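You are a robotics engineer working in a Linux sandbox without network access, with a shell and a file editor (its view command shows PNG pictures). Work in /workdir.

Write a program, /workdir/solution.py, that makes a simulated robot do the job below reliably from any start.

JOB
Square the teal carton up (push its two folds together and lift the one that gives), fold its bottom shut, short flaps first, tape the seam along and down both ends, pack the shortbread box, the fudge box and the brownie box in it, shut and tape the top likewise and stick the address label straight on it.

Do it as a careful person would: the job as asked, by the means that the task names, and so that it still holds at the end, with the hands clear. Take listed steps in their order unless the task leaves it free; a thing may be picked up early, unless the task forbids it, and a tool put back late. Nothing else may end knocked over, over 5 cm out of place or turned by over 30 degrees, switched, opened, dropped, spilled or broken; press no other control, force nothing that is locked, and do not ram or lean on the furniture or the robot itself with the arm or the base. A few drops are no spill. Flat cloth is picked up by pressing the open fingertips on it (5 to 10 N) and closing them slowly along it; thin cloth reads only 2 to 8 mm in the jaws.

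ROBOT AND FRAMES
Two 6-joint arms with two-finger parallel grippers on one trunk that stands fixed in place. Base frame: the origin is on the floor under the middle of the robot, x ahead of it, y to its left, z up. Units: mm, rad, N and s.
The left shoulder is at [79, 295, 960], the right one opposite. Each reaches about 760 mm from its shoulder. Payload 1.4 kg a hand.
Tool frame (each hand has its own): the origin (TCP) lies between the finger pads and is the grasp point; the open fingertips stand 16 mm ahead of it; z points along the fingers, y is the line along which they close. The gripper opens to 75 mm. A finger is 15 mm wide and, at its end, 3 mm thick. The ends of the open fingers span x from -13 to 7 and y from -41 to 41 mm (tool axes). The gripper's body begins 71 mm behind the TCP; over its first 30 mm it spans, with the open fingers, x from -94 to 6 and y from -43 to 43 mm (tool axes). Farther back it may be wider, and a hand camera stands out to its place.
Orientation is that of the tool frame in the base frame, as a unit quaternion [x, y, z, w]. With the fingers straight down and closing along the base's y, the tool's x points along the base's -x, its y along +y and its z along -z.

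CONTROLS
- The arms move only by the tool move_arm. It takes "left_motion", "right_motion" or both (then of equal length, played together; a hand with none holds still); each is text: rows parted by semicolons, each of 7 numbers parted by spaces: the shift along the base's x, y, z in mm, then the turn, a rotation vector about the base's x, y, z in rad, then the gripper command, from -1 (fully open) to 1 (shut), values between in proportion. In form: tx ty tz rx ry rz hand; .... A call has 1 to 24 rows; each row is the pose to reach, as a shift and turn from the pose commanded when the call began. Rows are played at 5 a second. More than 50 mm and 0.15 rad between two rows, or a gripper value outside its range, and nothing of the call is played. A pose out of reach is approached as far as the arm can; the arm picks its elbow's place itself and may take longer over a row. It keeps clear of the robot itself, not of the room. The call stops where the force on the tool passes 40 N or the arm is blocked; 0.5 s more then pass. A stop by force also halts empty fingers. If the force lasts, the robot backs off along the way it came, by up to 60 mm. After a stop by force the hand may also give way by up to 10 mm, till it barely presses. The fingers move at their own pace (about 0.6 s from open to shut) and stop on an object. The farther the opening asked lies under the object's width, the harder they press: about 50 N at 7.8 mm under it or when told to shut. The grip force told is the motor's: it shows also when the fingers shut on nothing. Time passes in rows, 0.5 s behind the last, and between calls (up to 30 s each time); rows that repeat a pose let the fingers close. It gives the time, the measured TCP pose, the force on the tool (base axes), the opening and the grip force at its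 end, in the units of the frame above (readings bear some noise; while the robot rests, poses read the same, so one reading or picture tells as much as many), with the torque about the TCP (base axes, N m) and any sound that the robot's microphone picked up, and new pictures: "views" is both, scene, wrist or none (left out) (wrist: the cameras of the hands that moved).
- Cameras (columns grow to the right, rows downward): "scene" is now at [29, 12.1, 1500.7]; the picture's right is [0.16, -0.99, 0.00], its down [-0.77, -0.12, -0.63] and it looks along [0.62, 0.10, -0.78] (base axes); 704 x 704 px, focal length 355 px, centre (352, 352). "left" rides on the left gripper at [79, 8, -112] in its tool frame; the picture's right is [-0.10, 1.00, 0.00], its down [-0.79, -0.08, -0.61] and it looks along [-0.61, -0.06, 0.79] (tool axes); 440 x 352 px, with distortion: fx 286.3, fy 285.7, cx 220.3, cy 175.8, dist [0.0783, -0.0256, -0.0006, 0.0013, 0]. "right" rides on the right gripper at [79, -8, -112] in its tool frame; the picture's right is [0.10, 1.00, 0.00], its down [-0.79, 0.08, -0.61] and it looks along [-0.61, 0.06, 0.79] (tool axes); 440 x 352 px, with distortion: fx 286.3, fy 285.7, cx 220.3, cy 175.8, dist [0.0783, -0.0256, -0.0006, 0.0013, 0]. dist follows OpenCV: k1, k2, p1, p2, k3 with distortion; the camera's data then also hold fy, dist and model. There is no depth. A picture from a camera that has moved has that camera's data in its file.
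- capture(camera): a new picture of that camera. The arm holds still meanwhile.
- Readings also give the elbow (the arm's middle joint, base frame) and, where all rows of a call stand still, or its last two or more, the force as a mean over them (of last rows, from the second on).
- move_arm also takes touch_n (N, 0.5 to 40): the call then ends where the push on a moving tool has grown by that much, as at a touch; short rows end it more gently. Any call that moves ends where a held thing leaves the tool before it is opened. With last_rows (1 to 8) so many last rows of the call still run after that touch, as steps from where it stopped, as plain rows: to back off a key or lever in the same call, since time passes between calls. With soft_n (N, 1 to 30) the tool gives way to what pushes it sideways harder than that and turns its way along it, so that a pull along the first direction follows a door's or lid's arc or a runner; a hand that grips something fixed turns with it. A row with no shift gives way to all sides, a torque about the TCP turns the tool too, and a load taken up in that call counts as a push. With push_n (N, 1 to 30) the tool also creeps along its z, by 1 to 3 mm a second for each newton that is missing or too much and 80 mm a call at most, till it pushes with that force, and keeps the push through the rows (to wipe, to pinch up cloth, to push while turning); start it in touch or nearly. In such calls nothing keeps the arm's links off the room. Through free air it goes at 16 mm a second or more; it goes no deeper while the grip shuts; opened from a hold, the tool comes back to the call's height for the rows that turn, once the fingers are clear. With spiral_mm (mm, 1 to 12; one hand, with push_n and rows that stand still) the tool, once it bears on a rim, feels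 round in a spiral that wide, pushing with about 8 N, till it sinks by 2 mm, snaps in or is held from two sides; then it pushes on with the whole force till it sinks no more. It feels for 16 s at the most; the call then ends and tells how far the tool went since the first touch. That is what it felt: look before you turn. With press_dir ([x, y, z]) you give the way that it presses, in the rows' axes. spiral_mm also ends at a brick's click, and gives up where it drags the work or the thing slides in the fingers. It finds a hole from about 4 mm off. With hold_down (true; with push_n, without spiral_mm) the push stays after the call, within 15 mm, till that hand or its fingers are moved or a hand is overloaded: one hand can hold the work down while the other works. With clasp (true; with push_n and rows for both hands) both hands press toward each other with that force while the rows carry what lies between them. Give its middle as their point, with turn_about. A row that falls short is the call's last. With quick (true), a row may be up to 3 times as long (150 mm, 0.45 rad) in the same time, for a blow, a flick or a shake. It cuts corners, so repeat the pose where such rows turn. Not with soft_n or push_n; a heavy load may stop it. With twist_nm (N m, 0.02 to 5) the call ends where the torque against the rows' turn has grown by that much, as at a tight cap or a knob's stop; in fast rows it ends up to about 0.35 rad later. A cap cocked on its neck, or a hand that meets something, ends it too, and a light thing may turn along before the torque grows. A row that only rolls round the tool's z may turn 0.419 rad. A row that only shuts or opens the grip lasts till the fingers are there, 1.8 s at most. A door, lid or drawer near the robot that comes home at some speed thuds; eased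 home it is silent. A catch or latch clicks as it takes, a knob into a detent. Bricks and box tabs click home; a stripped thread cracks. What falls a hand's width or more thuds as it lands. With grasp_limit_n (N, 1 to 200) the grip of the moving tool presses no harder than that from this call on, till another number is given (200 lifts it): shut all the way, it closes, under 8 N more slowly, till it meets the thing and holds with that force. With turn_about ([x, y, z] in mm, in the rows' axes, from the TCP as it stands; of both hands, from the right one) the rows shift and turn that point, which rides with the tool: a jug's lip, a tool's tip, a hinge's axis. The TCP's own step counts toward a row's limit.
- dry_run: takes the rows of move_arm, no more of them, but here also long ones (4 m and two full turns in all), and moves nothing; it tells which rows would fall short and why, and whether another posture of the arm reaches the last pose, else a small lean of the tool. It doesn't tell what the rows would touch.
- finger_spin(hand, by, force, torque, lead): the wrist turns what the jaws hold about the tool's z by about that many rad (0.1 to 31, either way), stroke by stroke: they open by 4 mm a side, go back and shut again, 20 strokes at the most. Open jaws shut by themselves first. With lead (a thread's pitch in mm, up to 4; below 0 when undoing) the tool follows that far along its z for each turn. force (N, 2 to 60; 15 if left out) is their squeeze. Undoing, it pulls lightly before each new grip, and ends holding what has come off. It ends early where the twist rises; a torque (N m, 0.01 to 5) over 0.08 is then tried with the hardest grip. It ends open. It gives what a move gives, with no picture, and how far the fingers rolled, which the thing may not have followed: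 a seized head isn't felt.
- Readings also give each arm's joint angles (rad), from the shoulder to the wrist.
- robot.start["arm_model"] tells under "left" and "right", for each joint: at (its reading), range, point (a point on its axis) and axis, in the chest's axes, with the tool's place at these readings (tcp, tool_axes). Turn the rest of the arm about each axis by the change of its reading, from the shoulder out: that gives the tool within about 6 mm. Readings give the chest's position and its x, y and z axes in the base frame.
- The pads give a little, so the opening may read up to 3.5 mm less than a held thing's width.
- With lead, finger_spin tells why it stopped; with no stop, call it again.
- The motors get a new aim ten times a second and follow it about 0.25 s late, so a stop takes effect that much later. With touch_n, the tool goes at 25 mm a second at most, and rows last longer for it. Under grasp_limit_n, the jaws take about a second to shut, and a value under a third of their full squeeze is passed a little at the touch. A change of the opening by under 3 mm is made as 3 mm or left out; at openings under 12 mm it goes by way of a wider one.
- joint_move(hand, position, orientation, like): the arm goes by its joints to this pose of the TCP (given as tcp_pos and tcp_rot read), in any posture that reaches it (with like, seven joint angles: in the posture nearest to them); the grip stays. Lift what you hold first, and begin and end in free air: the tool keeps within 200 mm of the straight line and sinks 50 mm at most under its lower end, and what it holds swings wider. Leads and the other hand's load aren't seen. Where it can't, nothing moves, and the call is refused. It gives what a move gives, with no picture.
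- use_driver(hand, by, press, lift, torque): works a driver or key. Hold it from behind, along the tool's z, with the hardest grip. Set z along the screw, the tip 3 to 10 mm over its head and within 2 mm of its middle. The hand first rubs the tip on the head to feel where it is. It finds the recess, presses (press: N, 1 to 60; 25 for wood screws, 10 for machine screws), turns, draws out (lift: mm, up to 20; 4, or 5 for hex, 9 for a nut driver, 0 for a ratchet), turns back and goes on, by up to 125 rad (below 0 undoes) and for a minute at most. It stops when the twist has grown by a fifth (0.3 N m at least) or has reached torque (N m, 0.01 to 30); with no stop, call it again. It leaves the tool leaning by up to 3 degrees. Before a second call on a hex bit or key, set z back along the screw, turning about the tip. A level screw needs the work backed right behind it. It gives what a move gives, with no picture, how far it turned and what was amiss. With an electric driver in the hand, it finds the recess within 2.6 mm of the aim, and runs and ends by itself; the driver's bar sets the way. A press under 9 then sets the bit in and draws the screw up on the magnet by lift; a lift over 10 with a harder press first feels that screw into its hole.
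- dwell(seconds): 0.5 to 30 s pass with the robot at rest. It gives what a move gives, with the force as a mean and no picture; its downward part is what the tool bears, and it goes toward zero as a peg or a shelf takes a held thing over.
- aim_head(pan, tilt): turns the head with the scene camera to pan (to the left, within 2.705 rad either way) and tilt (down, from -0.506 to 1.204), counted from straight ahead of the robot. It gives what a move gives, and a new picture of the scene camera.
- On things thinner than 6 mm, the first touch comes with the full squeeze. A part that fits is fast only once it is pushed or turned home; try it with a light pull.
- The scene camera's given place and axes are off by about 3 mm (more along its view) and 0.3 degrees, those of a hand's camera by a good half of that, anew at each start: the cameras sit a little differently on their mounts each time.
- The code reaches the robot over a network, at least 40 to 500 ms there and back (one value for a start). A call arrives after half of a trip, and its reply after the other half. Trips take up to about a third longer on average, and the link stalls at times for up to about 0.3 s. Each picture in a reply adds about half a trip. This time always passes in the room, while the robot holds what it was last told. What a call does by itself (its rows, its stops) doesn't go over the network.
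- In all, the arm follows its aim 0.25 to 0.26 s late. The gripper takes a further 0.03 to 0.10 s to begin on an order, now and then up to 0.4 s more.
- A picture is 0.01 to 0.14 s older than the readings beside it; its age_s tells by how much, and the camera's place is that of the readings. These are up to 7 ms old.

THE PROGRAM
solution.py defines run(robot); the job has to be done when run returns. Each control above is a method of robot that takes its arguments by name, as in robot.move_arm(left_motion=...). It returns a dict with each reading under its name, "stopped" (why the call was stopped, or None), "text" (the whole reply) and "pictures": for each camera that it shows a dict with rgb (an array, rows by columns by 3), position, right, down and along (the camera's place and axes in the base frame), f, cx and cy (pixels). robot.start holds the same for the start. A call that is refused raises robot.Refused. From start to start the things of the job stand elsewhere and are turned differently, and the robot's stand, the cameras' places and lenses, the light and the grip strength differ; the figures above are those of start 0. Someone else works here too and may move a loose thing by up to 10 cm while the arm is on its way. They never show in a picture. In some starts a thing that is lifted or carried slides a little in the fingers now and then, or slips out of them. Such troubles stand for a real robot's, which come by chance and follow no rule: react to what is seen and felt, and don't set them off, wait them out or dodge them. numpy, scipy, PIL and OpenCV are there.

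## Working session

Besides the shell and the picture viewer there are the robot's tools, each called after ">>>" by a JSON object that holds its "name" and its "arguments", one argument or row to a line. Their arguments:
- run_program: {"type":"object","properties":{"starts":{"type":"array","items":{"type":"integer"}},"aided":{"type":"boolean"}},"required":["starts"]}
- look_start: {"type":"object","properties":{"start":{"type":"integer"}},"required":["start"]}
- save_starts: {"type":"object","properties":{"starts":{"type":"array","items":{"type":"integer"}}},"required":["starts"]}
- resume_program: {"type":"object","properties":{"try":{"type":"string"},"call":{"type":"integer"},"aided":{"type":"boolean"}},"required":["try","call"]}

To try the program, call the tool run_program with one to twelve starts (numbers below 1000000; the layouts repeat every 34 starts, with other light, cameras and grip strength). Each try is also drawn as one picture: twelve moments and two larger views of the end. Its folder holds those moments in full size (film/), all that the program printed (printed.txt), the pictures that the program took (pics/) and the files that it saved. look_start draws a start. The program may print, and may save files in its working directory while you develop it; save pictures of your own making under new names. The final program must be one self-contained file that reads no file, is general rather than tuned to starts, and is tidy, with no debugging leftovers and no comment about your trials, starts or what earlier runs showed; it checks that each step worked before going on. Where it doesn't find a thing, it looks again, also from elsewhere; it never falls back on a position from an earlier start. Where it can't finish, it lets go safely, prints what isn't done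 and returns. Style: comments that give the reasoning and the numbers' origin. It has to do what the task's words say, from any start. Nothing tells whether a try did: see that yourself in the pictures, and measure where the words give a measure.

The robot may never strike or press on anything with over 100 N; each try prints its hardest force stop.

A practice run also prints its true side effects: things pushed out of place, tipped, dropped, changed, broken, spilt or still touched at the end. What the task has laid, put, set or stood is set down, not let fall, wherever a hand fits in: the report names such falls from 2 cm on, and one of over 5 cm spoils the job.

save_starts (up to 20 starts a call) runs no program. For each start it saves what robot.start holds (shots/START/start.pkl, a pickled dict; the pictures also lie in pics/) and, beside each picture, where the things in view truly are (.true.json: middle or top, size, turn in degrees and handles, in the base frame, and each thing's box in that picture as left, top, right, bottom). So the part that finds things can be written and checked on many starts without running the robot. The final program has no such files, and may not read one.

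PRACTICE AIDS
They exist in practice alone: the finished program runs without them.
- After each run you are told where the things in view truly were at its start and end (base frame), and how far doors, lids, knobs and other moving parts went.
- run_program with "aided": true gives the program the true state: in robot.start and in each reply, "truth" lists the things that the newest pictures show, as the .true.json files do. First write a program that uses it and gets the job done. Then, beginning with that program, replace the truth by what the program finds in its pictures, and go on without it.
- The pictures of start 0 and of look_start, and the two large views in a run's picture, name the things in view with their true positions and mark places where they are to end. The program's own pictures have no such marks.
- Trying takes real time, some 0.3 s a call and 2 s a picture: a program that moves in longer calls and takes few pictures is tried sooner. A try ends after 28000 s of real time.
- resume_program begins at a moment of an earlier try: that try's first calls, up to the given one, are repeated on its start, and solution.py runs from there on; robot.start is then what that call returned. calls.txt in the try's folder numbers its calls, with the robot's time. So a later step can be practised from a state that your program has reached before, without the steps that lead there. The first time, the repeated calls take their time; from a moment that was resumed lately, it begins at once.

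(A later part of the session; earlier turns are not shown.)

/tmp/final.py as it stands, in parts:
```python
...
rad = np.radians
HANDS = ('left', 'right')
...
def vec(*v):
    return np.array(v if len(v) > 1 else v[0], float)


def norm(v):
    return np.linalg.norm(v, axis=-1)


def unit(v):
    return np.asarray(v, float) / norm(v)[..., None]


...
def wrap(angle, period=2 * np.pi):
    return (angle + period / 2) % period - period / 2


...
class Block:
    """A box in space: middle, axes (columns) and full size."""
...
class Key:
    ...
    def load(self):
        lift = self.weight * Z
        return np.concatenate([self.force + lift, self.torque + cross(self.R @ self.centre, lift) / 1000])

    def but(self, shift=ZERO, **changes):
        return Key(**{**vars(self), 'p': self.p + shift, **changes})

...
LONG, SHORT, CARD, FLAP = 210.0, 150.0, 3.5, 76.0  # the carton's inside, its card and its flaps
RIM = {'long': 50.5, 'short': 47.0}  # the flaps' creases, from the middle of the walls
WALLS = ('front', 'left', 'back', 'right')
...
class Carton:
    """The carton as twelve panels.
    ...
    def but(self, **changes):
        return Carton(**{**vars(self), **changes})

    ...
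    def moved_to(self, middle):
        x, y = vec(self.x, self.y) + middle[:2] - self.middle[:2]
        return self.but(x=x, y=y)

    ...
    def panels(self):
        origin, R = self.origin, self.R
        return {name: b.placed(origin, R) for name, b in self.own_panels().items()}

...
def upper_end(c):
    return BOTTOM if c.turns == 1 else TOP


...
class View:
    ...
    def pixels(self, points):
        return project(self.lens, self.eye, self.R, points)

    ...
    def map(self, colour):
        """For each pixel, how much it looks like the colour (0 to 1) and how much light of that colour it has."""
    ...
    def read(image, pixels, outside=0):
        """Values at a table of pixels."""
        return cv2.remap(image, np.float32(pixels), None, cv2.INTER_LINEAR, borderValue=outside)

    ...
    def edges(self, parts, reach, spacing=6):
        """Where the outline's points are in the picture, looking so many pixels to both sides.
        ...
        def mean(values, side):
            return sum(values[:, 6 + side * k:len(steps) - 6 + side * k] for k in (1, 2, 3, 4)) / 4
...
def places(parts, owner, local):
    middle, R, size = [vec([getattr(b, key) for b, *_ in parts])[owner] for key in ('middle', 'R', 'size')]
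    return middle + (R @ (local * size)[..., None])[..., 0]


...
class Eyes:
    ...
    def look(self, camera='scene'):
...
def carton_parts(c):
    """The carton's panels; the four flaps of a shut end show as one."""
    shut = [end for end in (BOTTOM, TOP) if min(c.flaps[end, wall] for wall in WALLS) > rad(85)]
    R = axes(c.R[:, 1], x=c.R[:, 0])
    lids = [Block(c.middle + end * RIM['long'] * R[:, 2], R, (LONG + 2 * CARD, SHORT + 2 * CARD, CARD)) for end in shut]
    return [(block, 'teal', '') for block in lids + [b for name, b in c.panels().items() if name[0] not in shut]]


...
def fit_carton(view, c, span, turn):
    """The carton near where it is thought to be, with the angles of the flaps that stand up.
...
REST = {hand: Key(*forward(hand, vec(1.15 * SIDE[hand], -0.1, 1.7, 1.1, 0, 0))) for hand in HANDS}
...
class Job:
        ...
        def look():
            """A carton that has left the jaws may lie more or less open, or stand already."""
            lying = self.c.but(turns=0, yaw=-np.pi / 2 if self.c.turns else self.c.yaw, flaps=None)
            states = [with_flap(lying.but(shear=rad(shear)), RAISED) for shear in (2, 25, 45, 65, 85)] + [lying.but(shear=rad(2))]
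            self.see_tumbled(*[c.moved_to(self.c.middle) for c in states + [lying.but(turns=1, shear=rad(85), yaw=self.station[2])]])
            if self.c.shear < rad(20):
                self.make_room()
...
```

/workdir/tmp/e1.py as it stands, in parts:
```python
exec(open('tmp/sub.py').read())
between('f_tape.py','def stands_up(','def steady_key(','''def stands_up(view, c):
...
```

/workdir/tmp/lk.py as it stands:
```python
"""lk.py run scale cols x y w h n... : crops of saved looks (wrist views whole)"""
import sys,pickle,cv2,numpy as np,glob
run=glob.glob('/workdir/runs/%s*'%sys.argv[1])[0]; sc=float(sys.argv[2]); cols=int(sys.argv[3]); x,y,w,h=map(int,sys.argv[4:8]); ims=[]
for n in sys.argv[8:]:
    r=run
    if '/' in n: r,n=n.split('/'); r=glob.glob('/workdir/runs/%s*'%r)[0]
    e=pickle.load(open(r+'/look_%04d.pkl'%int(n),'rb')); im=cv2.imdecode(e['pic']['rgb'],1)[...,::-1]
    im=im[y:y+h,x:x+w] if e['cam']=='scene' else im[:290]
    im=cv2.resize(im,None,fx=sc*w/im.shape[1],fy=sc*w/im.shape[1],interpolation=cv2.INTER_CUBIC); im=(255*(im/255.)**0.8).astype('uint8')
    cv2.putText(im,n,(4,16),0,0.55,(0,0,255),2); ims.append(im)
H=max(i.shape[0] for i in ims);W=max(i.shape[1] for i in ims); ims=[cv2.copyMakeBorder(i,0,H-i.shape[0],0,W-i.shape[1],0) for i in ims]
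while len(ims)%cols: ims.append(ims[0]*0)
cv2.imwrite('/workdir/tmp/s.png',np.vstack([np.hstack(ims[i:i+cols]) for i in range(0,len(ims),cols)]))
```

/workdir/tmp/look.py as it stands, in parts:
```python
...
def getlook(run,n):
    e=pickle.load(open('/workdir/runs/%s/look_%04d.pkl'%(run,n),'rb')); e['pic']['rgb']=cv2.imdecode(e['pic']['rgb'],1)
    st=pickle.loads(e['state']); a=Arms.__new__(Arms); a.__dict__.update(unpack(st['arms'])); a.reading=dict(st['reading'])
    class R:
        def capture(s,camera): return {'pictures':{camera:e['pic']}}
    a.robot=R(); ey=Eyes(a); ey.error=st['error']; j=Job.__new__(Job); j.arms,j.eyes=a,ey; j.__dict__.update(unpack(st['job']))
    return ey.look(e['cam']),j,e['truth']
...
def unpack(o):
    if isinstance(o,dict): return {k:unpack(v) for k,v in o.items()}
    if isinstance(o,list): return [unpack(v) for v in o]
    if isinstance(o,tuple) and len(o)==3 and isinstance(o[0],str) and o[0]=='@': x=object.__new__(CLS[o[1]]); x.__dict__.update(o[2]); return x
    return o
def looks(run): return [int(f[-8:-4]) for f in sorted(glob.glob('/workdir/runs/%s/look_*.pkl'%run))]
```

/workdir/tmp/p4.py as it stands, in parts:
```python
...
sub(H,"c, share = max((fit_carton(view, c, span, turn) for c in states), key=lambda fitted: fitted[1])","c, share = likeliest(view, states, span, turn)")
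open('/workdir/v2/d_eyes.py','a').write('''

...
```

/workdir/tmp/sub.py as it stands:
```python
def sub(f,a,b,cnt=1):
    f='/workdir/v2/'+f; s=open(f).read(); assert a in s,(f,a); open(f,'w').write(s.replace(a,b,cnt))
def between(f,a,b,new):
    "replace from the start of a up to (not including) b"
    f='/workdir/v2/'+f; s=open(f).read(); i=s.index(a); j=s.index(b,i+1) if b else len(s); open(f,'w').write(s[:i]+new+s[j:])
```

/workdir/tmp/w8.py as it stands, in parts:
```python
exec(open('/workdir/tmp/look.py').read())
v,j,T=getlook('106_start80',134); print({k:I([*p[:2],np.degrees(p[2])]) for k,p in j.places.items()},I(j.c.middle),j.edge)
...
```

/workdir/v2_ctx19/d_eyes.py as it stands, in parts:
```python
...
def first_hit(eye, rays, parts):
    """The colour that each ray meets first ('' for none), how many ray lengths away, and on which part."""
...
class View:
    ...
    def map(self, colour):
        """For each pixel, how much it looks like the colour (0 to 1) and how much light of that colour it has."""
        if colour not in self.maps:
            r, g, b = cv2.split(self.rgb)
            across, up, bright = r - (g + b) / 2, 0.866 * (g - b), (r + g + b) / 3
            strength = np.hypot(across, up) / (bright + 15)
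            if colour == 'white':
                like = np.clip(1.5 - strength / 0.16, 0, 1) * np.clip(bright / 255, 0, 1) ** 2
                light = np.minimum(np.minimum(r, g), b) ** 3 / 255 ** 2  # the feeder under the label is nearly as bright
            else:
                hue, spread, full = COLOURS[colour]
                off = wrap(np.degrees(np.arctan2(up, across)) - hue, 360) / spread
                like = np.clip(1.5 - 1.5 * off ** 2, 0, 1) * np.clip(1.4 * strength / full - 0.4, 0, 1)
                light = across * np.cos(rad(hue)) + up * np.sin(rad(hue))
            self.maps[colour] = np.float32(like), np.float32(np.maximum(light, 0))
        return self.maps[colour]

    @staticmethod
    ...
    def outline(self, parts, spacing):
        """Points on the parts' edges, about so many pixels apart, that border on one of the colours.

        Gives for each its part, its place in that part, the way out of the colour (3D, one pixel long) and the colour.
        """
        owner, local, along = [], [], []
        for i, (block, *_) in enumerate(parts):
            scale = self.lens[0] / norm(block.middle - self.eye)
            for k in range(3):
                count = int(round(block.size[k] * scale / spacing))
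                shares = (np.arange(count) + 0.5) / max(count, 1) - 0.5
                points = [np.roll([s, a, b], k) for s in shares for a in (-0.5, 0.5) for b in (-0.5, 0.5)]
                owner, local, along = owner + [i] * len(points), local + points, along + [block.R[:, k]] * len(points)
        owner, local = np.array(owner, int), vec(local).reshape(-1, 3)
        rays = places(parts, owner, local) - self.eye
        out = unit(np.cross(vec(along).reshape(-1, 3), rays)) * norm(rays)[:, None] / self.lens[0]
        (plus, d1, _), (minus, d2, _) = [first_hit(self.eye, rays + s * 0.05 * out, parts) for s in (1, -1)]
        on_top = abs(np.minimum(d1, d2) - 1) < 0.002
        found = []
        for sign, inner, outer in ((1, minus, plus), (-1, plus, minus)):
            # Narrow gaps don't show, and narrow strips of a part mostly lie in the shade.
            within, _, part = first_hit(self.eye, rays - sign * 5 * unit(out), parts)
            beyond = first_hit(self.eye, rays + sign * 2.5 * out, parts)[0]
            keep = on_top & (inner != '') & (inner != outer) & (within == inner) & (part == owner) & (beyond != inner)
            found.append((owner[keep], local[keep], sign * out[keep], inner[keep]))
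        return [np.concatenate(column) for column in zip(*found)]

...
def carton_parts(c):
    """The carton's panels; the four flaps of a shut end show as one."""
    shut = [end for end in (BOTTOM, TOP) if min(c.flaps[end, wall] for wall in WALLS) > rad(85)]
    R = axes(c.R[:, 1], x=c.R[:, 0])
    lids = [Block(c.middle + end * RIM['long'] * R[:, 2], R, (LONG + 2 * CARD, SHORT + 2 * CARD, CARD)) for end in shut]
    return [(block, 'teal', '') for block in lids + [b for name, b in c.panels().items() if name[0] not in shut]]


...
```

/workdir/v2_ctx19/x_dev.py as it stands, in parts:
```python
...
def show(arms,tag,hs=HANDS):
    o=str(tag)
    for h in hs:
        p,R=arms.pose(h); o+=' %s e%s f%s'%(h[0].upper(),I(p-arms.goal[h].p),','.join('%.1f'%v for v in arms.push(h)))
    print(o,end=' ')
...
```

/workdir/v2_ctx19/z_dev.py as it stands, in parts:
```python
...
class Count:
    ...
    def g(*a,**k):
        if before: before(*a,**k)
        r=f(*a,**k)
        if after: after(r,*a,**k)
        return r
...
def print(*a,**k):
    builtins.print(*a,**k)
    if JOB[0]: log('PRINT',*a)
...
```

```bash
cd /workdir; python3 tmp/lk.py 119_start84 2 3 270 190 270 210 587 594 601 603 632 646; cat tmp/look.py
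```

```text
exec(open('/workdir/tmp/vlib.py').read())
import glob
def getlook(run,n):
    e=pickle.load(open('/workdir/runs/%s/look_%04d.pkl'%(run,n),'rb')); e['pic']['rgb']=cv2.imdecode(e['pic']['rgb'],1)
    st=pickle.loads(e['state']); a=Arms.__new__(Arms); a.__dict__.update(unpack(st['arms'])); a.reading=dict(st['reading'])
    class R:
        def capture(s,camera): return {'pictures':{camera:e['pic']}}
    a.robot=R(); ey=Eyes(a); ey.error=st['error']; j=Job.__new__(Job); j.arms,j.eyes=a,ey; j.__dict__.update(unpack(st['job']))
    return ey.look(e['cam']),j,e['truth']
CLS={'Key':Key,'Block':Block,'Carton':Carton}
def unpack(o):
    if isinstance(o,dict): return {k:unpack(v) for k,v in o.items()}
    if isinstance(o,list): return [unpack(v) for v in o]
    if isinstance(o,tuple) and len(o)==3 and isinstance(o[0],str) and o[0]=='@': x=object.__new__(CLS[o[1]]); x.__dict__.update(o[2]); return x
    return o
def looks(run): return [int(f[-8:-4]) for f in sorted(glob.glob('/workdir/runs/%s/look_*.pkl'%run))]
```

View /workdir/tmp/s.png

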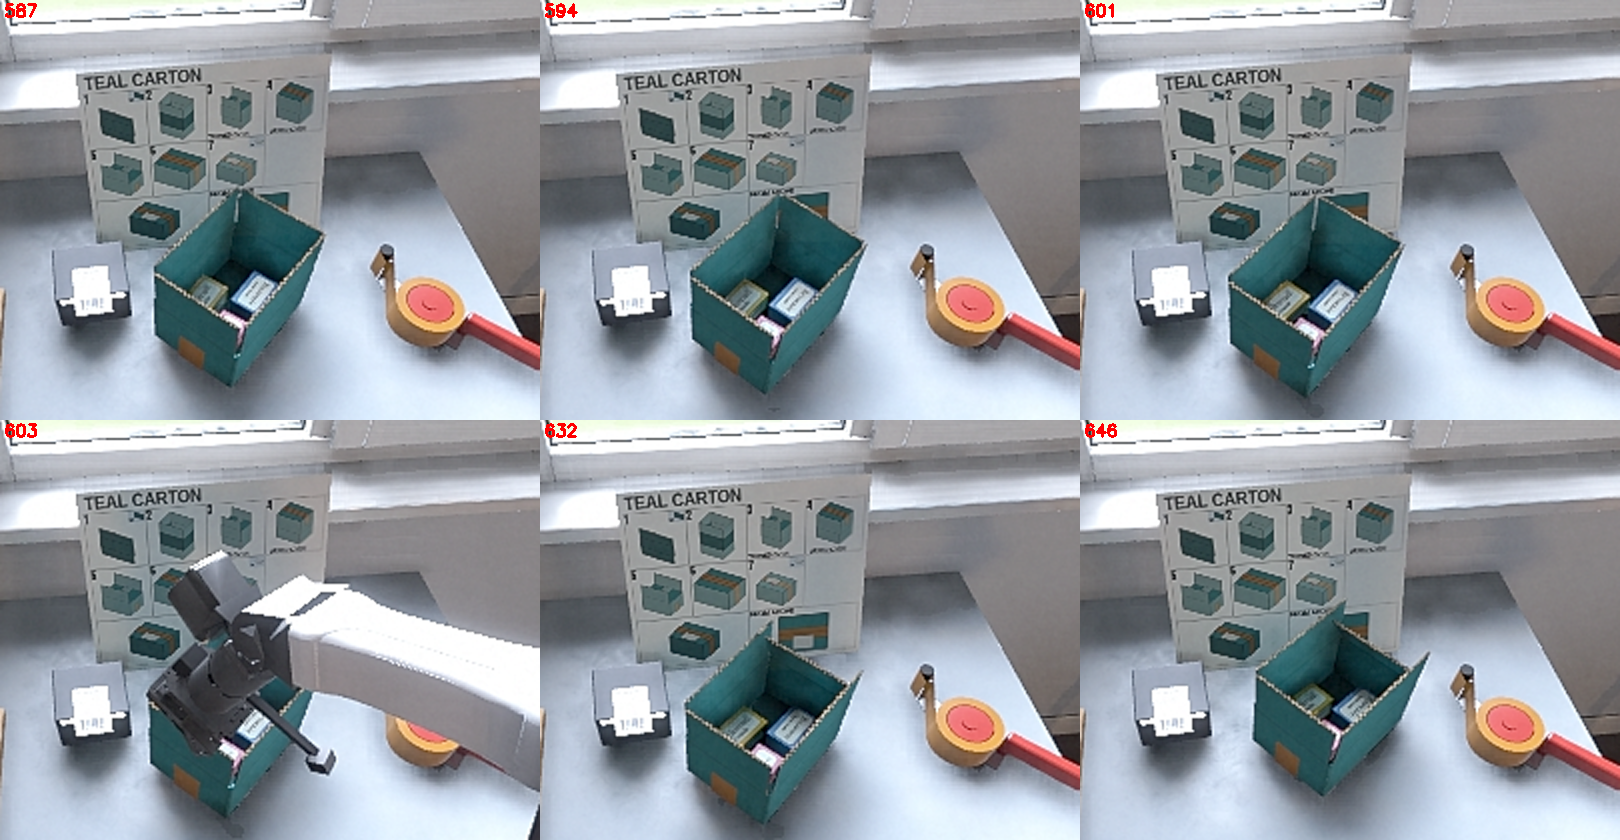

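```bash
cd /workdir; cat tmp/vlib.py | head -40; sed -n 1,253p v2/f_tape.py | grep -n -A14 'def stands_up\|def taped'; cat > /tmp/t.py <<'EOF'
exec(open('/workdir/tmp/look.py').read())
ims=[]
for run,n in (('119_start84',601),('119_start111',421),('119_start44',362)):
    v,j,T=getlook(run,n); c,s=fit_carton(v,j.c,30,0.2)
    owner,local,normal,pix,found=v.edges(carton_parts(c),3)
    P=v.pixels(places(carton_parts(c),owner,local)); m=v.pixels(c.middle)
    x0,y0=int(m[0]-75),int(m[1]-85); k=4
    im=cv2.resize(np.uint8(np.clip(v.rgb,0,255))[y0:y0+150,x0:x0+150],None,fx=k,fy=k,interpolation=cv2.INTER_CUBIC)
    for p,q,f in zip(P,pix,found):
        cv2.circle(im,tuple(np.int32((p-(x0,y0)+0.5)*k).tolist()),2,(255,0,0),-1)
        if f: cv2.circle(im,tuple(np.int32((q-(x0,y0)+0.5)*k).tolist()),2,(255,255,0),-1)
    ims.append(im); print(s,j.eyes.error['scene'])
cv2.imwrite('/workdir/tmp/s.png',np.hstack(ims)[...,::-1])
EOF
OMP_NUM_THREADS=1 python3 /tmp/t.py
```

```text
exec(open('/workdir/tmp/lib2.py').read()); exec(open('/workdir/v2/x_dev.py').read())
def load(d):
    D=pickle.load(open(d+'/data.pkl','rb'))
    for e in D: e['pic']['rgb']=cv2.imdecode(e['pic']['rgb'],1); e['T']={t['name']:t for t in e['truth'] or []}
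    return D
def given(p): return vec(p['position']),axes(vec(p['along']),x=vec(p['right']))
def draw(v,parts,reach=3,sc=2,box=None):
    im=cv2.resize(np.uint8(np.clip(v.rgb*np.where(v.hidden[...,None],0.5,1),0,255))[...,::-1].copy(),None,fx=sc,fy=sc,interpolation=cv2.INTER_CUBIC)
    o,l,n,px,f=v.edges(parts,reach); h=v.pixels(places(parts,o,l)); P=lambda p: tuple(np.int32((p+0.5)*sc*16-8).tolist())
    for a,b,g in zip(h,px,f):
        if g: cv2.line(im,P(a),P(b),(0,255,255),1,16,4)
        cv2.circle(im,P(a),16,(255,0,255) if g else (0,0,255),-1,16,4)
    return im if box is None else im[int(box[1]*sc):int(box[3]*sc),int(box[0]*sc):int(box[2]*sc)]
def sheet(ims,cols,out='/workdir/tmp/s.png'):
    H=max(i.shape[0] for i in ims);W=max(i.shape[1] for i in ims); ims=[cv2.copyMakeBorder(i,0,H-i.shape[0],0,W-i.shape[1],0) for i in ims]
    while len(ims)%cols: ims.append(ims[0]*0)
    cv2.imwrite(out,np.vstack([np.hstack(ims[i:i+cols]) for i in range(0,len(ims),cols)]))
class Replay:
    "arms stand-in for a saved picture"
    def __init__(s): s.zero={h:np.zeros(6) for h in HANDS}; s.robot=s
    def capture(s,camera): return {'pictures':{camera:s.e['pic']}}
    def note(s,r): return r
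    def read_joints(s,h): return s.e['q'][h]
    def joints(s,h): return s.e['q'][h]+s.zero[h]
    def opening(s,h): return s.e['w'][h]
def see(eyes,e): eyes.arms.e=e; return eyes.look(e['cam'])
def calib(d,verbose=True):
    D=load(d); eyes=Eyes(Replay()); E=[e for e in D if e['tag'] in('first','cal')]; V=[see(eyes,e) for e in E]; c0=true_flat(D); t=time.time()
    c,sh=eyes.calibrate(V,find_flat(V[0])[0])
    if verbose: print(d[-7:],'%.1fs'%(time.time()-t),vec(c.x-c0.x,c.y-c0.y,np.degrees(c.yaw-c0.yaw)),I(sh*100),*[e[:3].round(1) for e in eyes.error.values()],'\n   ',*[np.degrees(eyes.arms.zero[h]) for h in HANDS])
    return D,eyes,V,c

def true_flat(D):
    P={}
    for e in D:
        for n,t in e['T'].items():
            w=n.split()
            if not n.startswith('teal carton') or 'centre' not in t: continue
            if n.endswith('flap'): P[(TOP if w[3]=='top' else BOTTOM),w[2]]=t['centre']
            elif n.endswith('wall'): P[w[2]]=t['centre']
114:def stands_up(view, c):
115-    """How teal the picture is where the near long flap, had the fingers missed it, would show beyond the shut carton."""
116-    flap = folded(c, WALLS, rad(50)).panels()[upper_end(c), long_walls(c)[0]]
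117-    points = vec([flap.at(x, y, 0) for x in np.linspace(-95, 95, 39) for y in np.linspace(0, 32, 8)])
118-    return view.amount('teal', points[first_hit(view.eye, points - 15 * Z - view.eye, carton_parts(c))[0] == ''])
119-
120-
121-def steady_key(c, v):
122-    """The left hand presses on the far flap, clear of the gun."""
123-    along, aside, turn, dip, roll = v
124-    z = heading(c.yaw + turn, dip)
125-    R = axes(z, y=cross(Z, z)) @ spin(2, roll)
126-    return Key(lid(c) - along * c.R[:, 0] + aside * cross(Z, c.R[:, 0]) + R @ (np.clip(3 * R[2], -1, 1) * (7, 3, 0)), R, 0, -13 * Z)
127-
128-
--
196:def taped(view, c):
197-    """Whether both ends and the middle of the seam look less teal than the flaps beside them."""
198-    def teal(x, ys):
199-        return view.amount('teal', [lid(c) + tape_axes(c) @ vec(x + dx, y, 0) for dx in (-15, 0, 15) for y in ys])
200-    return all(teal(x, (-8, 0, 8)) < 0.15 + 0.5 * teal(x, (-52, -44, 44, 52)) for x in (-80, 0, 80))
201-
202-
203-# ---------------------------------------------------------------- labelling
204-
205-LABEL_ASIDE = 42.0  # from the seam, on the flap toward the robot, as the leaflet shows it
206-# The fingertips' way as the label is laid: back from where its far end is to lie, and up from the lid.
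207-LAYING = ((61, 70), (61, 52), (62, 44), (68, 35), (73, 24), (77, 12), (78, 5))
208-
209-
210-def pinch_key(label, side, dip):
0.6046511627906976 [  1.97   3.22 -13.93  -0.01   0.01   0.  ]
0.8363636363636363 [ 2.22  0.55 -5.01 -0.    0.01  0.  ]
0.4791666666666667 [ 3.86 -0.14 -9.88  0.    0.01  0.  ]
```

View /workdir/tmp/s.png

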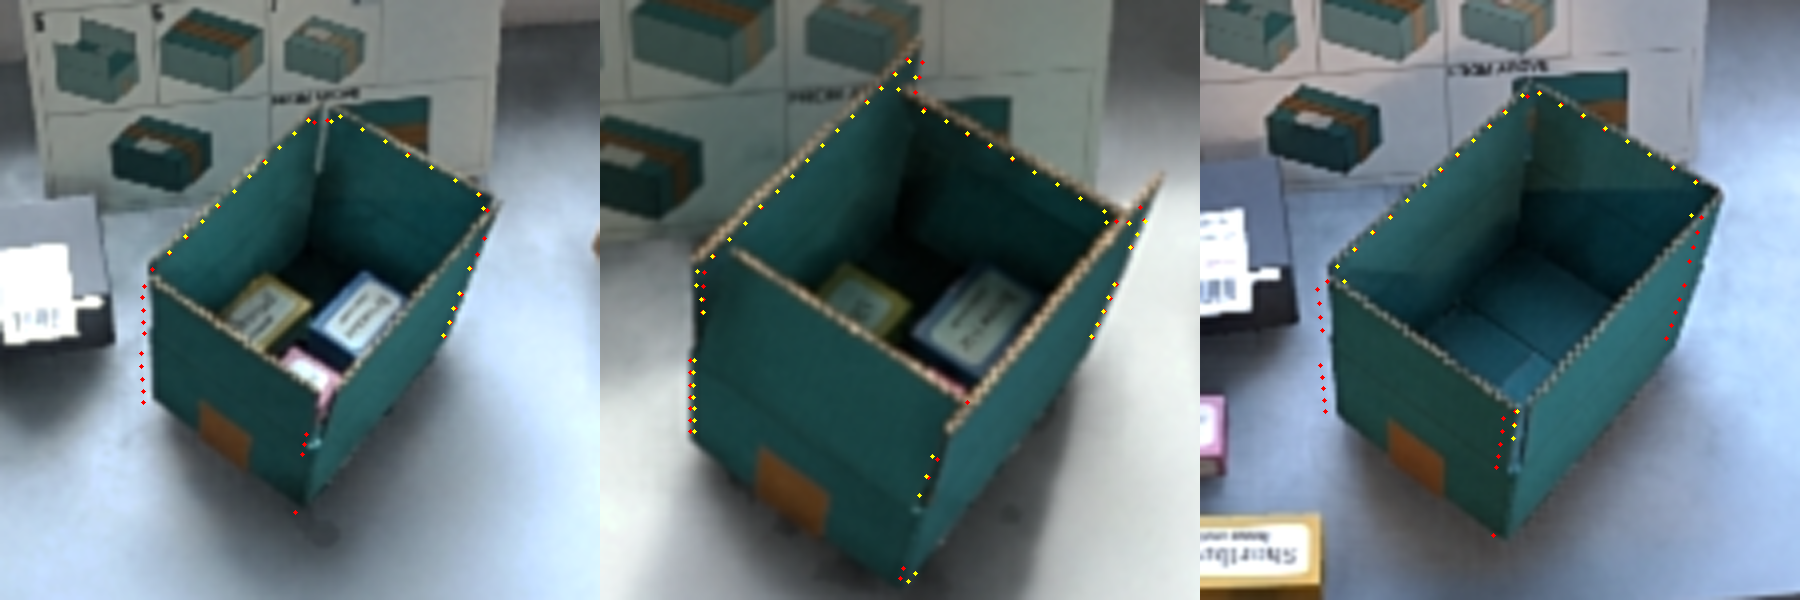

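```bash
cd /workdir; cat > /tmp/t.py <<'EOF'
exec(open('/workdir/tmp/look.py').read())
for n in (237,282,332,594):
    v,j,T=getlook('119_start84',n)
    print(n,v.camera,j.c.turns,np.degrees(j.c.yaw),j.c.middle,{k:{a:b for a,b in t.items() if a in('centre','yaw','now','tilt')} for k,t in T.items() if 'teal' in k})
EOF
OMP_NUM_THREADS=1 python3 /tmp/t.py; cat tmp/lib2.py; ls -d runs/1[01]*_start* | tr '\n' ' '
```

```text
237 scene 1 -49.0057700356083 [ 475.  -162.5  866.5] {'teal carton': {'centre': [545.0, -117.0, 866.0], 'yaw': 133.0, 'tilt': 90}, 'teal carton inside': {'yaw': 133.0}, 'teal carton back bottom flap': {'centre': [399.0, -208.0, 950.0], 'now': -30.6}}
282 scene 1 -50.41487114851977 [ 473.63 -155.55  866.5 ] {'teal carton': {'centre': [529.0, -84.0, 866.0], 'yaw': 136.0, 'tilt': 90}, 'teal carton inside': {'yaw': 136.0}, 'teal carton back bottom flap': {'centre': [404.0, -203.0, 950.0], 'now': -30.6}}
332 scene 1 -47.17319860741622 [ 474.69 -167.65  866.5 ] {'teal carton': {'centre': [536.0, -103.0, 866.0], 'yaw': 134.0, 'tilt': 90}, 'teal carton inside': {'yaw': 134.0}}
594 scene 3 -49.0057700356083 [ 475.   -162.5   792.25] {'teal carton': {'centre': [430.0, -215.0, 792.0], 'yaw': 133.0, 'tilt': 90}, 'teal carton inside': {'yaw': 133.0}}
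import pickle,numpy as np,glob,time
np.set_printoptions(precision=2,suppress=True,linewidth=170)
exec(''.join(open(f).read() for f in sorted(glob.glob('/workdir/v2/[a-h]_*.py'))))
LAY=pickle.load(open('/workdir/tmp/layouts.pkl','rb'))
I=lambda v: ','.join('%d'%round(x) for x in np.ravel(v))
def layout(n):
    T=LAY[n]; t=T.get('teal carton')
    if t: c=np.array(t['centre'][:2]); yaw=t['yaw']
    else:
        k=[k for k in T if k.startswith('teal carton') and 'axis' in T[k] and 'flap' in k and ('front' in k or 'back' in k or 'left' in k)]
        t=T[k[0]]; ax=np.array(t['axis'][:2]); ax=ax if ax[1]<0 else -ax; yaw=np.degrees(np.arctan2(ax[1],ax[0])); a=ax/np.linalg.norm(ax); U=np.array([-a[1],a[0]])
        c=np.array(t['centre'][:2])-a*{'front':0,'back':150,'left':-30}[k[0].split()[2]]-U*(1 if 'top' in k[0] else -1)*(85 if 'left' in k[0] else 89)
    C=Carton(*c,rad(yaw)); B={}
    for k in('shortbread box','fudge box','brownie box'): t=T[k]; B[k]=Block(t['centre'],spin(2,rad(t['yaw'])),t['size'])
    t=T['address label']; R=spin(2,rad(t['yaw'])); B['feeder']=Block(vec(*t['centre'][:2],777)+R@vec(0,38,0),R,(120,118,75))
    g=T.get('red tape gun',{'centre':list(C.at(373,29,0)[:2])+[769],'yaw':yaw+95}); R=spin(2,rad(g['yaw'])); c=vec(g['centre'])
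    B['roll']=Block(c+R@vec(28,12,0),R,(110,110,58)); B['handle']=Block(c+R@vec(-94,-17,0),R,(120,22,32)); B['nose']=Block(c+R@vec(110,-30,0),R,(90,60,58))
    B['leaflet']=Block((max(C.x+314,B['brownie box'].middle[0]+110),C.y-25,873),np.eye(3),(60,400,266))
    return C,B
runs/100_start37 runs/101_start37 runs/102_start37 runs/103_start37 runs/104_start37 runs/105_start37 runs/106_start107 runs/106_start36 runs/106_start50 runs/106_start57 runs/106_start67 runs/106_start69 runs/106_start71 runs/106_start77 runs/106_start80 runs/106_start94 runs/107_start50 runs/108_start67 runs/109_start67 runs/110_start107 runs/111_start57 runs/112_start69 runs/113_start36 runs/114_start36 runs/115_start71 runs/116_start71 runs/117_start77 runs/118_start77 runs/119_start101 runs/119_start105 runs/119_start111 runs/119_start114 runs/119_start141 runs/119_start42 runs/119_start44 runs/119_start47 runs/119_start62 runs/119_start64 runs/119_start84 runs/119_start91 
```

```bash
cd /workdir; cat > tmp/mkset.py <<'EOF'
exec(open('/workdir/tmp/look.py').read())
S=[]
for run in sorted(glob.glob('/workdir/runs/106_start*')+glob.glob('/workdir/runs/119_start*')):
    run=run.split('/')[-1]; L=looks(run); E=[pickle.load(open('/workdir/runs/%s/look_%04d.pkl'%(run,n),'rb')) for n in L]
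    ST=[pickle.loads(e['state']) for e in E]; per={}
    if not glob.glob('/workdir/runs/%s/mark_1.pkl'%run): continue
    n1=pickle.load(open('/workdir/runs/%s/mark_1.pkl'%run,'rb'))[0]
    for i,(n,e) in enumerate(list(zip(L,E))[:-1]):
        t=e['truth'].get('teal carton')
        if n<n1 or not t or 'yaw' not in t: continue
        c=unpack(ST[i+1]['job'])['c']; g=unpack(ST[i]['arms'])['goal']
        parked=all(norm(g[h].p-REST[h].p)<1 for h in HANDS)
        if c.turns and abs(c.shear-np.pi/2)>0.01 or not c.turns and c.shear>0.1: continue
        yaw=c.yaw+wrap(rad(t['yaw'])-c.yaw,np.pi)
        cand=[]
        for w in ('front','back')[:1+(c.turns>0)]:
            cc=c.but(yaw=yaw); cc=cc.moved_to(cc.middle+vec(t['centre'])-cc.panels()[w].middle); cand.append(cc)
        true=min(cand,key=lambda x:norm(x.middle-c.middle))
        if norm(true.middle-c.middle)>35 or abs(yaw-c.yaw)>0.15: continue
        e_=upper_end(c); f=[c.flaps[e_,w] for w in WALLS]
        cls='flat' if not c.turns else 'lying' if c.turns==2 else 't%d'%c.turns+('shut' if min(f)>1.4 else 'bent' if min(f)>0.5 else 'short' if max(f)>1.4 else 'open')
        kind=e['cam'] if e['cam']!='scene' else 'parked' if parked else 'arms'
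        if kind in HANDS and (not c.turns or norm((g[kind].p-c.middle))>450): continue
        per.setdefault((cls,kind),[]).append((run,n,cls,kind,vars(c),vars(true)))
    for k,v in per.items(): S+=v[::max(1,len(v)//3)][:3]
pickle.dump(S,open('/workdir/tmp/set.pkl','wb')); print(len(S))
import collections; print(collections.Counter((s[2],s[3]) for s in S))
EOF
cat > tmp/bench.py <<'EOF'
import sys
exec(open('/workdir/tmp/look.py').read())
for f in sys.argv[1:]:
    if f.endswith('.py'): exec(open(f).read())
from multiprocessing import Pool
S=pickle.load(open('/workdir/tmp/set.pkl','rb'))
def one(s):
    run,n,cls,kind,c,true=s; c,true=Carton(**c),Carton(**true); v,j,T=getlook(run,n); rng=np.random.default_rng(n)
    if cls=='t3open': c=c.but(flaps={k:(0. if abs(a)<0.25 else 0.43 if a<0.7 else a) for k,a in c.flaps.items()})
    if cls=='t3short': c=c.but(flaps={k:(0. if abs(a)<0.25 else a) for k,a in c.flaps.items()})
    c=c.moved_to(c.middle+rng.normal(0,4,3)); f,share=fit_carton(v,c,*((30,0.2) if kind=='parked' else (12,0.05)))
    return (*(f.middle-true.middle)[:2],np.degrees(f.yaw-true.yaw),share)
with Pool(2) as p: R=vec(p.map(one,S,8))
key=lambda i:np.array([s[i] for s in S]); run,cls,kind=key(0),key(2),key(3)
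for r in set(run):
    m=(run==r)&(cls=='flat')&(kind=='parked')
    R[run==r,:3]-=np.median(R[m,:3],0) if m.any() else np.nan
ok=~np.isnan(R[:,0])
for k in ('parked','arms','left','right'):
    for c in sorted(set(cls)):
        m=ok&(cls==c)&(kind==k)
        if m.sum()>2: d=norm(R[m,:2]); print('%-7s%-8s n%3d mean %5.1f %5.1f  med %4.1f p90 %4.1f max %4.1f yaw %.1f  share %.2f min %.2f'%(k,c,m.sum(),*R[m,:2].mean(0),np.median(d),np.percentile(d,90),d.max(),R[m,2].std(),R[m,3].mean(),R[m,3].min()))
pickle.dump(R,open('/tmp/bench.pkl','wb'))
EOF
export OMP_NUM_THREADS=1; time python3 tmp/mkset.py; time python3 tmp/bench.py
```

```text
521
Counter({('flat', 'parked'): 59, ('flat', 'arms'): 38, ('t1short', 'arms'): 33, ('t1short', 'parked'): 33, ('t3open', 'parked'): 31, ('t3open', 'right'): 30, ('lying', 'parked'): 25, ('t3open', 'arms'): 25, ('t3open', 'left'): 24, ('t3short', 'parked'): 19, ('lying', 'arms'): 18, ('t3short', 'arms'): 18, ('t3shut', 'parked'): 18, ('t1shut', 'arms'): 17, ('t1bent', 'arms'): 12, ('t1bent', 'parked'): 12, ('t1bent', 'left'): 12, ('t1bent', 'right'): 11, ('lying', 'right'): 11, ('t1shut', 'parked'): 8, ('lying', 'left'): 7, ('t3shut', 'arms'): 7, ('t3shut', 'right'): 7, ('t3shut', 'left'): 7, ('t3bent', 'arms'): 6, ('t3bent', 'parked'): 6, ('t3bent', 'right'): 6, ('t3bent', 'left'): 6, ('t1shut', 'left'): 4, ('t1short', 'right'): 3, ('t3short', 'right'): 3, ('t1short', 'left'): 2, ('t1open', 'parked'): 1, ('t1open', 'arms'): 1, ('t1shut', 'right'): 1})
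parked flat     n 59 mean   0.1  -0.0  med  0.4 p90  1.1 max  2.0 yaw 0.2  share 0.97 min 0.76
parked lying    n 25 mean   2.0   1.5  med  2.9 p90  3.9 max  5.7 yaw 0.4  share 0.84 min 0.70
parked t1bent   n 12 mean   2.0   0.4  med  2.3 p90  3.7 max  4.4 yaw 1.5  share 0.82 min 0.54
parked t1short  n 33 mean   1.4   0.4  med  2.4 p90  3.4 max  4.6 yaw 0.5  share 0.79 min 0.66
parked t1shut   n  8 mean   2.6  -0.7  med  3.1 p90  4.2 max  5.5 yaw 1.8  share 0.69 min 0.51
parked t3bent   n  6 mean  -1.7  -0.6  med  2.3 p90  5.0 max  6.4 yaw 0.4  share 0.84 min 0.74
parked t3open   n 31 mean  -0.1   1.2  med  4.2 p90  8.0 max 21.1 yaw 1.5  share 0.69 min 0.12
parked t3short  n 19 mean   0.3  -0.5  med  2.6 p90  5.0 max  9.0 yaw 0.6  share 0.84 min 0.68
parked t3shut   n 18 mean  -3.4  -0.4  med  3.4 p90  7.7 max  8.0 yaw 0.5  share 0.70 min 0.57
arms   flat     n 38 mean  -0.1  -1.1  med  1.2 p90  2.9 max  7.6 yaw 0.4  share 0.96 min 0.72
arms   lying    n 18 mean   3.0  -3.7  med  4.8 p90 32.9 max 48.5 yaw 1.2  share 0.71 min 0.12
arms   t1bent   n 12 mean   1.8  -2.2  med  3.6 p90  6.5 max  7.0 yaw 0.8  share 0.63 min 0.50
arms   t1short  n 33 mean  -0.2   2.7  med  2.7 p90  7.1 max 20.7 yaw 0.6  share 0.67 min 0.50
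arms   t1shut   n 17 mean   0.5   0.5  med  3.9 p90  7.0 max  7.3 yaw 1.2  share 0.72 min 0.59
arms   t3bent   n  6 mean  -0.1  -1.4  med  3.3 p90  4.4 max  5.2 yaw 0.4  share 0.71 min 0.62
arms   t3open   n 25 mean  -5.4  -4.4  med  9.7 p90 26.8 max 43.0 yaw 2.7  share 0.58 min 0.11
arms   t3short  n 18 mean   2.1  -3.9  med  5.2 p90 14.3 max 18.6 yaw 1.5  share 0.68 min 0.39
arms   t3shut   n  7 mean  -2.2   4.7  med  6.5 p90  7.0 max  7.1 yaw 2.2  share 0.82 min 0.57
left   lying    n  7 mean  -0.0  -1.5  med  3.9 p90  5.5 max  6.0 yaw 0.9  share 0.67 min 0.55
left   t1bent   n 12 mean   2.9  -0.5  med  3.7 p90  8.0 max  9.3 yaw 0.5  share 0.86 min 0.64
left   t1shut   n  4 mean  -4.0   5.3  med  7.8 p90  9.3 max  9.4 yaw 0.2  share 0.59 min 0.57
left   t3bent   n  6 mean   3.2  -3.0  med  3.7 p90 10.5 max 11.2 yaw 0.5  share 0.89 min 0.81
left   t3open   n 24 mean   4.0  -1.2  med  5.5 p90 13.1 max 16.9 yaw 2.4  share 0.28 min 0.00
left   t3shut   n  7 mean  -0.5  -2.7  med  9.1 p90 11.7 max 13.0 yaw 1.5  share 0.26 min 0.00
right  lying    n 11 mean   2.0  -2.2  med  4.3 p90  8.7 max  9.1 yaw 0.2  share 0.92 min 0.80
right  t1bent   n 11 mean   1.2  -0.3  med  3.9 p90  8.2 max  8.6 yaw 1.4  share 0.00 min 0.00
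right  t1short  n  3 mean   0.9  -1.6  med  3.7 p90  5.0 max  5.4 yaw 1.0  share 0.93 min 0.81
right  t3bent   n  6 mean   1.2   0.7  med  5.0 p90  6.8 max  7.2 yaw 0.3  share 0.00 min 0.00
right  t3open   n 30 mean   5.7  -2.6  med  6.8 p90 14.2 max 19.4 yaw 1.7  share 0.40 min 0.00
right  t3short  n  3 mean   5.4  -1.8  med  5.5 p90  6.1 max  6.3 yaw 0.3  share 0.98 min 0.98
right  t3shut   n  7 mean   1.2  -3.2  med  6.3 p90  8.0 max  8.8 yaw 0.6  share 0.12 min 0.00
real	0m6.555s
user	0m2.619s
sys	0m1.289s

real	0m45.841s
user	1m23.561s
sys	0m2.892s
```

```bash
cd /workdir; cat > /tmp/e.py <<'EOF'
exec(open('tmp/sub.py').read())
sub('d_eyes.py','''    lids = [Block(c.middle + end * RIM['long'] * R[:, 2], R, (LONG + 2 * CARD, SHORT + 2 * CARD, CARD)) for end in shut]
''','''    # The one on the table is only seen from inside; it must not cover the walls' lower edges.
    lids = [Block(c.middle + end * RIM['long'] * R[:, 2], R, vec(LONG, SHORT, CARD) + vec(2, 2, 0) * CARD * (end * R[2, 2] > -0.5)) for end in shut]
''')
EOF
python3 /tmp/e.py; export OMP_NUM_THREADS=1
sed -i "s/for k in ('parked','arms','left','right'):/for k in ('parked','arms','left','right')[:2+2*('all' in sys.argv)]:/; s/^def one(s):/S=[s for s in S if 'all' in sys.argv or s[3] not in HANDS]\ndef one(s):/" tmp/bench.py
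python3 tmp/bench.py | grep t3
cat > /tmp/e.py <<'EOF'
exec(open('tmp/sub.py').read())
sub('d_eyes.py','''                light = across * np.cos(rad(hue)) + up * np.sin(rad(hue))
''','''                light = across * np.cos(rad(hue)) + up * np.sin(rad(hue))
                if colour == 'teal':  # in daylight the bright table is bluish enough to outdo the dark card
                    light = light - abs(up)
''')
EOF
python3 /tmp/e.py; python3 tmp/bench.py
```

```text
parked t3bent   n  6 mean   1.1  -0.9  med  2.2 p90  2.9 max  3.1 yaw 0.3  share 0.83 min 0.70
parked t3open   n 31 mean   4.6   0.6  med  3.5 p90  4.9 max 59.2 yaw 2.1  share 0.73 min 0.18
parked t3short  n 19 mean   2.7  -0.7  med  2.7 p90  4.3 max  9.8 yaw 0.4  share 0.82 min 0.69
parked t3shut   n 18 mean   1.6  -2.3  med  3.1 p90  4.5 max  5.2 yaw 0.6  share 0.70 min 0.56
arms   t3bent   n  6 mean   0.2  -1.1  med  3.2 p90  3.9 max  4.4 yaw 0.4  share 0.78 min 0.73
arms   t3open   n 25 mean   1.3  -3.4  med  5.2 p90 20.4 max 42.8 yaw 1.8  share 0.65 min 0.07
arms   t3short  n 18 mean   4.6  -2.5  med  4.2 p90 13.3 max 17.8 yaw 0.8  share 0.71 min 0.53
arms   t3shut   n  7 mean  -0.1   2.1  med  2.8 p90  5.1 max  6.6 yaw 0.7  share 0.71 min 0.58
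parked flat     n 59 mean   0.0  -0.0  med  0.3 p90  1.0 max  2.0 yaw 0.2  share 0.98 min 0.79
parked lying    n 25 mean   2.1   1.3  med  3.0 p90  3.6 max  4.9 yaw 0.4  share 0.88 min 0.68
parked t1bent   n 12 mean   2.4   0.4  med  2.4 p90  4.0 max  4.5 yaw 0.2  share 0.89 min 0.56
parked t1short  n 33 mean   1.6   0.2  med  2.2 p90  3.3 max  4.4 yaw 0.5  share 0.84 min 0.68
parked t1shut   n  8 mean   2.7  -1.1  med  3.4 p90  4.2 max  5.1 yaw 1.7  share 0.77 min 0.52
parked t3bent   n  6 mean   1.4  -1.2  med  2.0 p90  3.4 max  3.5 yaw 0.2  share 0.89 min 0.78
parked t3open   n 31 mean   4.4   0.1  med  3.4 p90  5.0 max 49.0 yaw 1.0  share 0.81 min 0.09
parked t3short  n 19 mean   2.7  -0.9  med  2.8 p90  4.3 max  8.2 yaw 0.4  share 0.87 min 0.77
parked t3shut   n 18 mean   1.7  -2.3  med  3.5 p90  4.8 max  5.3 yaw 0.5  share 0.73 min 0.61
arms   flat     n 38 mean  -0.1  -0.7  med  1.0 p90  2.7 max  5.4 yaw 0.4  share 0.97 min 0.75
arms   lying    n 18 mean   3.4  -3.8  med  5.0 p90 33.1 max 48.5 yaw 1.3  share 0.74 min 0.16
arms   t1bent   n 12 mean   2.0  -2.1  med  3.6 p90  5.1 max  6.1 yaw 0.6  share 0.71 min 0.59
arms   t1short  n 33 mean   0.1   2.5  med  2.7 p90  7.3 max 19.9 yaw 0.6  share 0.71 min 0.53
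arms   t1shut   n 17 mean   0.9  -0.2  med  3.7 p90  5.7 max  6.5 yaw 1.2  share 0.75 min 0.57
arms   t3bent   n  6 mean   0.7  -1.4  med  2.9 p90  3.7 max  3.8 yaw 0.5  share 0.81 min 0.77
arms   t3open   n 25 mean   1.2  -3.4  med  4.8 p90 19.4 max 44.3 yaw 1.7  share 0.70 min 0.07
arms   t3short  n 18 mean   4.4  -2.6  med  4.8 p90 11.3 max 12.5 yaw 0.8  share 0.75 min 0.57
arms   t3shut   n  7 mean   0.1   1.6  med  3.1 p90  4.7 max  5.5 yaw 0.7  share 0.73 min 0.65
```

```bash
cd /workdir; cat > /tmp/e.py <<'EOF'
exec(open('tmp/sub.py').read())
sub('d_eyes.py','''            # Narrow gaps don't show, and narrow strips of a part mostly lie in the shade.
            within, _, part = first_hit(self.eye, rays - sign * 5 * unit(out), parts)
            beyond = first_hit(self.eye, rays + sign * 2.5 * out, parts)[0]
            keep = on_top & (inner != '') & (inner != outer) & (within == inner) & (part == owner) & (beyond != inner)
''','''            # Narrow gaps don't show, and narrow strips of a part mostly lie in the shade; but a flap's pale cut edge does show.
            within, _, part = first_hit(self.eye, rays - sign * 5 * unit(out), parts)
            beside, beyond = [first_hit(self.eye, rays + sign * far * out, parts)[0] for far in (0.9, 2.5)]
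            keep = on_top & ~np.isin(inner, ('', 'cut')) & (inner != outer) & (within == inner) & (part == owner) & ((beyond != inner) | (beside == 'cut'))
''')
sub('d_eyes.py','''    return [(block, 'teal', '') for block in lids + [b for name, b in c.panels().items() if name[0] not in shut]]
''','''    panels = [(b, 'teal', 'cut' if c.turns and name not in WALLS else '') for name, b in c.panels().items() if name[0] not in shut]
    return [(block, 'teal', '') for block in lids] + panels
''')
EOF
python3 /tmp/e.py; export OMP_NUM_THREADS=1; grep -n "first_hit" v2/[e-h]*.py; python3 tmp/bench.py | grep -v flat
python3 - <<'EOF'
import pickle,numpy as np
S=[s for s in pickle.load(open('/workdir/tmp/set.pkl','rb')) if s[3] in('parked','arms')]; R=pickle.load(open('/tmp/bench.pkl','rb'))
for s,r in zip(S,R):
    if np.hypot(*r[:2])>9 or r[3]<0.55: print(s[:4],r.round(2))
EOF
```

```text
v2/f_tape.py:118:    return view.amount('teal', points[first_hit(view.eye, points - 15 * Z - view.eye, carton_parts(c))[0] == ''])
parked lying    n 25 mean   1.9   1.7  med  3.0 p90  4.2 max  5.0 yaw 0.5  share 0.86 min 0.69
parked t1bent   n 12 mean   2.3   0.5  med  2.3 p90  4.1 max  4.4 yaw 0.2  share 0.83 min 0.57
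parked t1short  n 33 mean   1.1   0.3  med  2.1 p90  3.4 max  4.7 yaw 0.4  share 0.78 min 0.62
parked t1shut   n  8 mean   2.7  -1.1  med  3.4 p90  4.2 max  5.1 yaw 1.7  share 0.77 min 0.52
parked t3bent   n  6 mean   1.4  -1.0  med  1.8 p90  3.1 max  3.3 yaw 0.3  share 0.84 min 0.74
parked t3open   n 31 mean   3.2   0.4  med  2.5 p90  3.8 max 33.5 yaw 2.0  share 0.85 min 0.19
parked t3short  n 19 mean   2.6  -0.6  med  2.6 p90  4.1 max  7.5 yaw 0.4  share 0.82 min 0.73
parked t3shut   n 18 mean   1.7  -2.3  med  3.5 p90  4.8 max  5.3 yaw 0.5  share 0.73 min 0.61
arms   lying    n 18 mean   2.9  -3.8  med  3.3 p90 33.6 max 47.1 yaw 1.4  share 0.72 min 0.12
arms   t1bent   n 12 mean   1.5  -1.8  med  3.1 p90  4.3 max  5.2 yaw 0.4  share 0.71 min 0.57
arms   t1short  n 33 mean  -0.8   2.9  med  2.5 p90  8.1 max 19.9 yaw 0.5  share 0.65 min 0.47
arms   t1shut   n 17 mean   0.9  -0.2  med  3.7 p90  5.7 max  6.5 yaw 1.2  share 0.75 min 0.57
arms   t3bent   n  6 mean   0.7  -1.1  med  2.5 p90  3.0 max  3.1 yaw 0.4  share 0.83 min 0.74
arms   t3open   n 25 mean  -1.4  -2.1  med  3.6 p90 24.8 max 41.9 yaw 1.7  share 0.71 min 0.10
arms   t3short  n 18 mean   3.2  -1.2  med  3.2 p90  5.5 max  5.8 yaw 0.4  share 0.72 min 0.47
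arms   t3shut   n  7 mean   0.1   1.6  med  3.1 p90  4.7 max  5.5 yaw 0.7  share 0.73 min 0.65
('106_start107', 251, 't1short', 'arms') [ 1.45  0.4  -0.99  0.47]
('106_start107', 330, 't1shut', 'parked') [ 2.09 -4.7   5.41  0.52]
('106_start107', 339, 'lying', 'arms') [ 35.7  -30.67  -2.26   0.42]
('106_start107', 377, 't3open', 'arms') [-1.33 23.49 -1.59  0.1 ]
('106_start107', 384, 't3open', 'parked') [ 23.17  24.25 -11.13   0.19]
('106_start36', 255, 't1short', 'arms') [ 0.07  0.21 -1.37  0.54]
('106_start36', 363, 'lying', 'arms') [-12.93   9.    -5.29   0.48]
('106_start67', 547, 't3short', 'arms') [2.64 0.05 0.32 0.49]
('106_start69', 418, 'lying', 'arms') [33.4  -9.27 -2.51  0.51]
('106_start69', 440, 't3open', 'arms') [-25.12   5.5   -3.54   0.45]
('106_start69', 600, 't3short', 'arms') [ 2.29 -0.14  0.48  0.52]
('106_start77', 213, 't1short', 'arms') [-0.05  0.47 -1.42  0.48]
('106_start80', 450, 'lying', 'arms') [-17.7   -2.88  -1.91   0.64]
('106_start80', 557, 't3open', 'arms') [-25.46 -33.27  -7.15   0.11]
('106_start80', 571, 't3open', 'arms') [-24.71 -29.06  -3.59   0.12]
('106_start80', 628, 't3short', 'arms') [ 2.43 -1.87  0.96  0.54]
('106_start94', 232, 't1short', 'arms') [-7.33  7.57 -0.61  0.62]
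('106_start94', 254, 't1short', 'arms') [-1.88  1.47 -0.34  0.48]
('106_start94', 345, 't1shut', 'parked') [ 3.65 -1.1  -0.23  0.54]
('106_start94', 354, 'lying', 'arms') [ -3.18 -33.     1.16   0.12]
('106_start94', 536, 't3short', 'arms') [ 1.96 -1.92  0.3   0.47]
('119_start101', 195, 't1short', 'arms') [ 1.02  2.13 -0.94  0.53]
('119_start101', 441, 't3short', 'arms') [2.17 1.11 1.05 0.53]
('119_start114', 421, 't1short', 'arms') [-6.49 18.28 -0.76  0.48]
('119_start114', 443, 't1short', 'arms') [ 3.75 -0.1  -1.48  0.52]
('119_start84', 264, 't1short', 'arms') [-8.92 17.79 -0.76  0.74]
```

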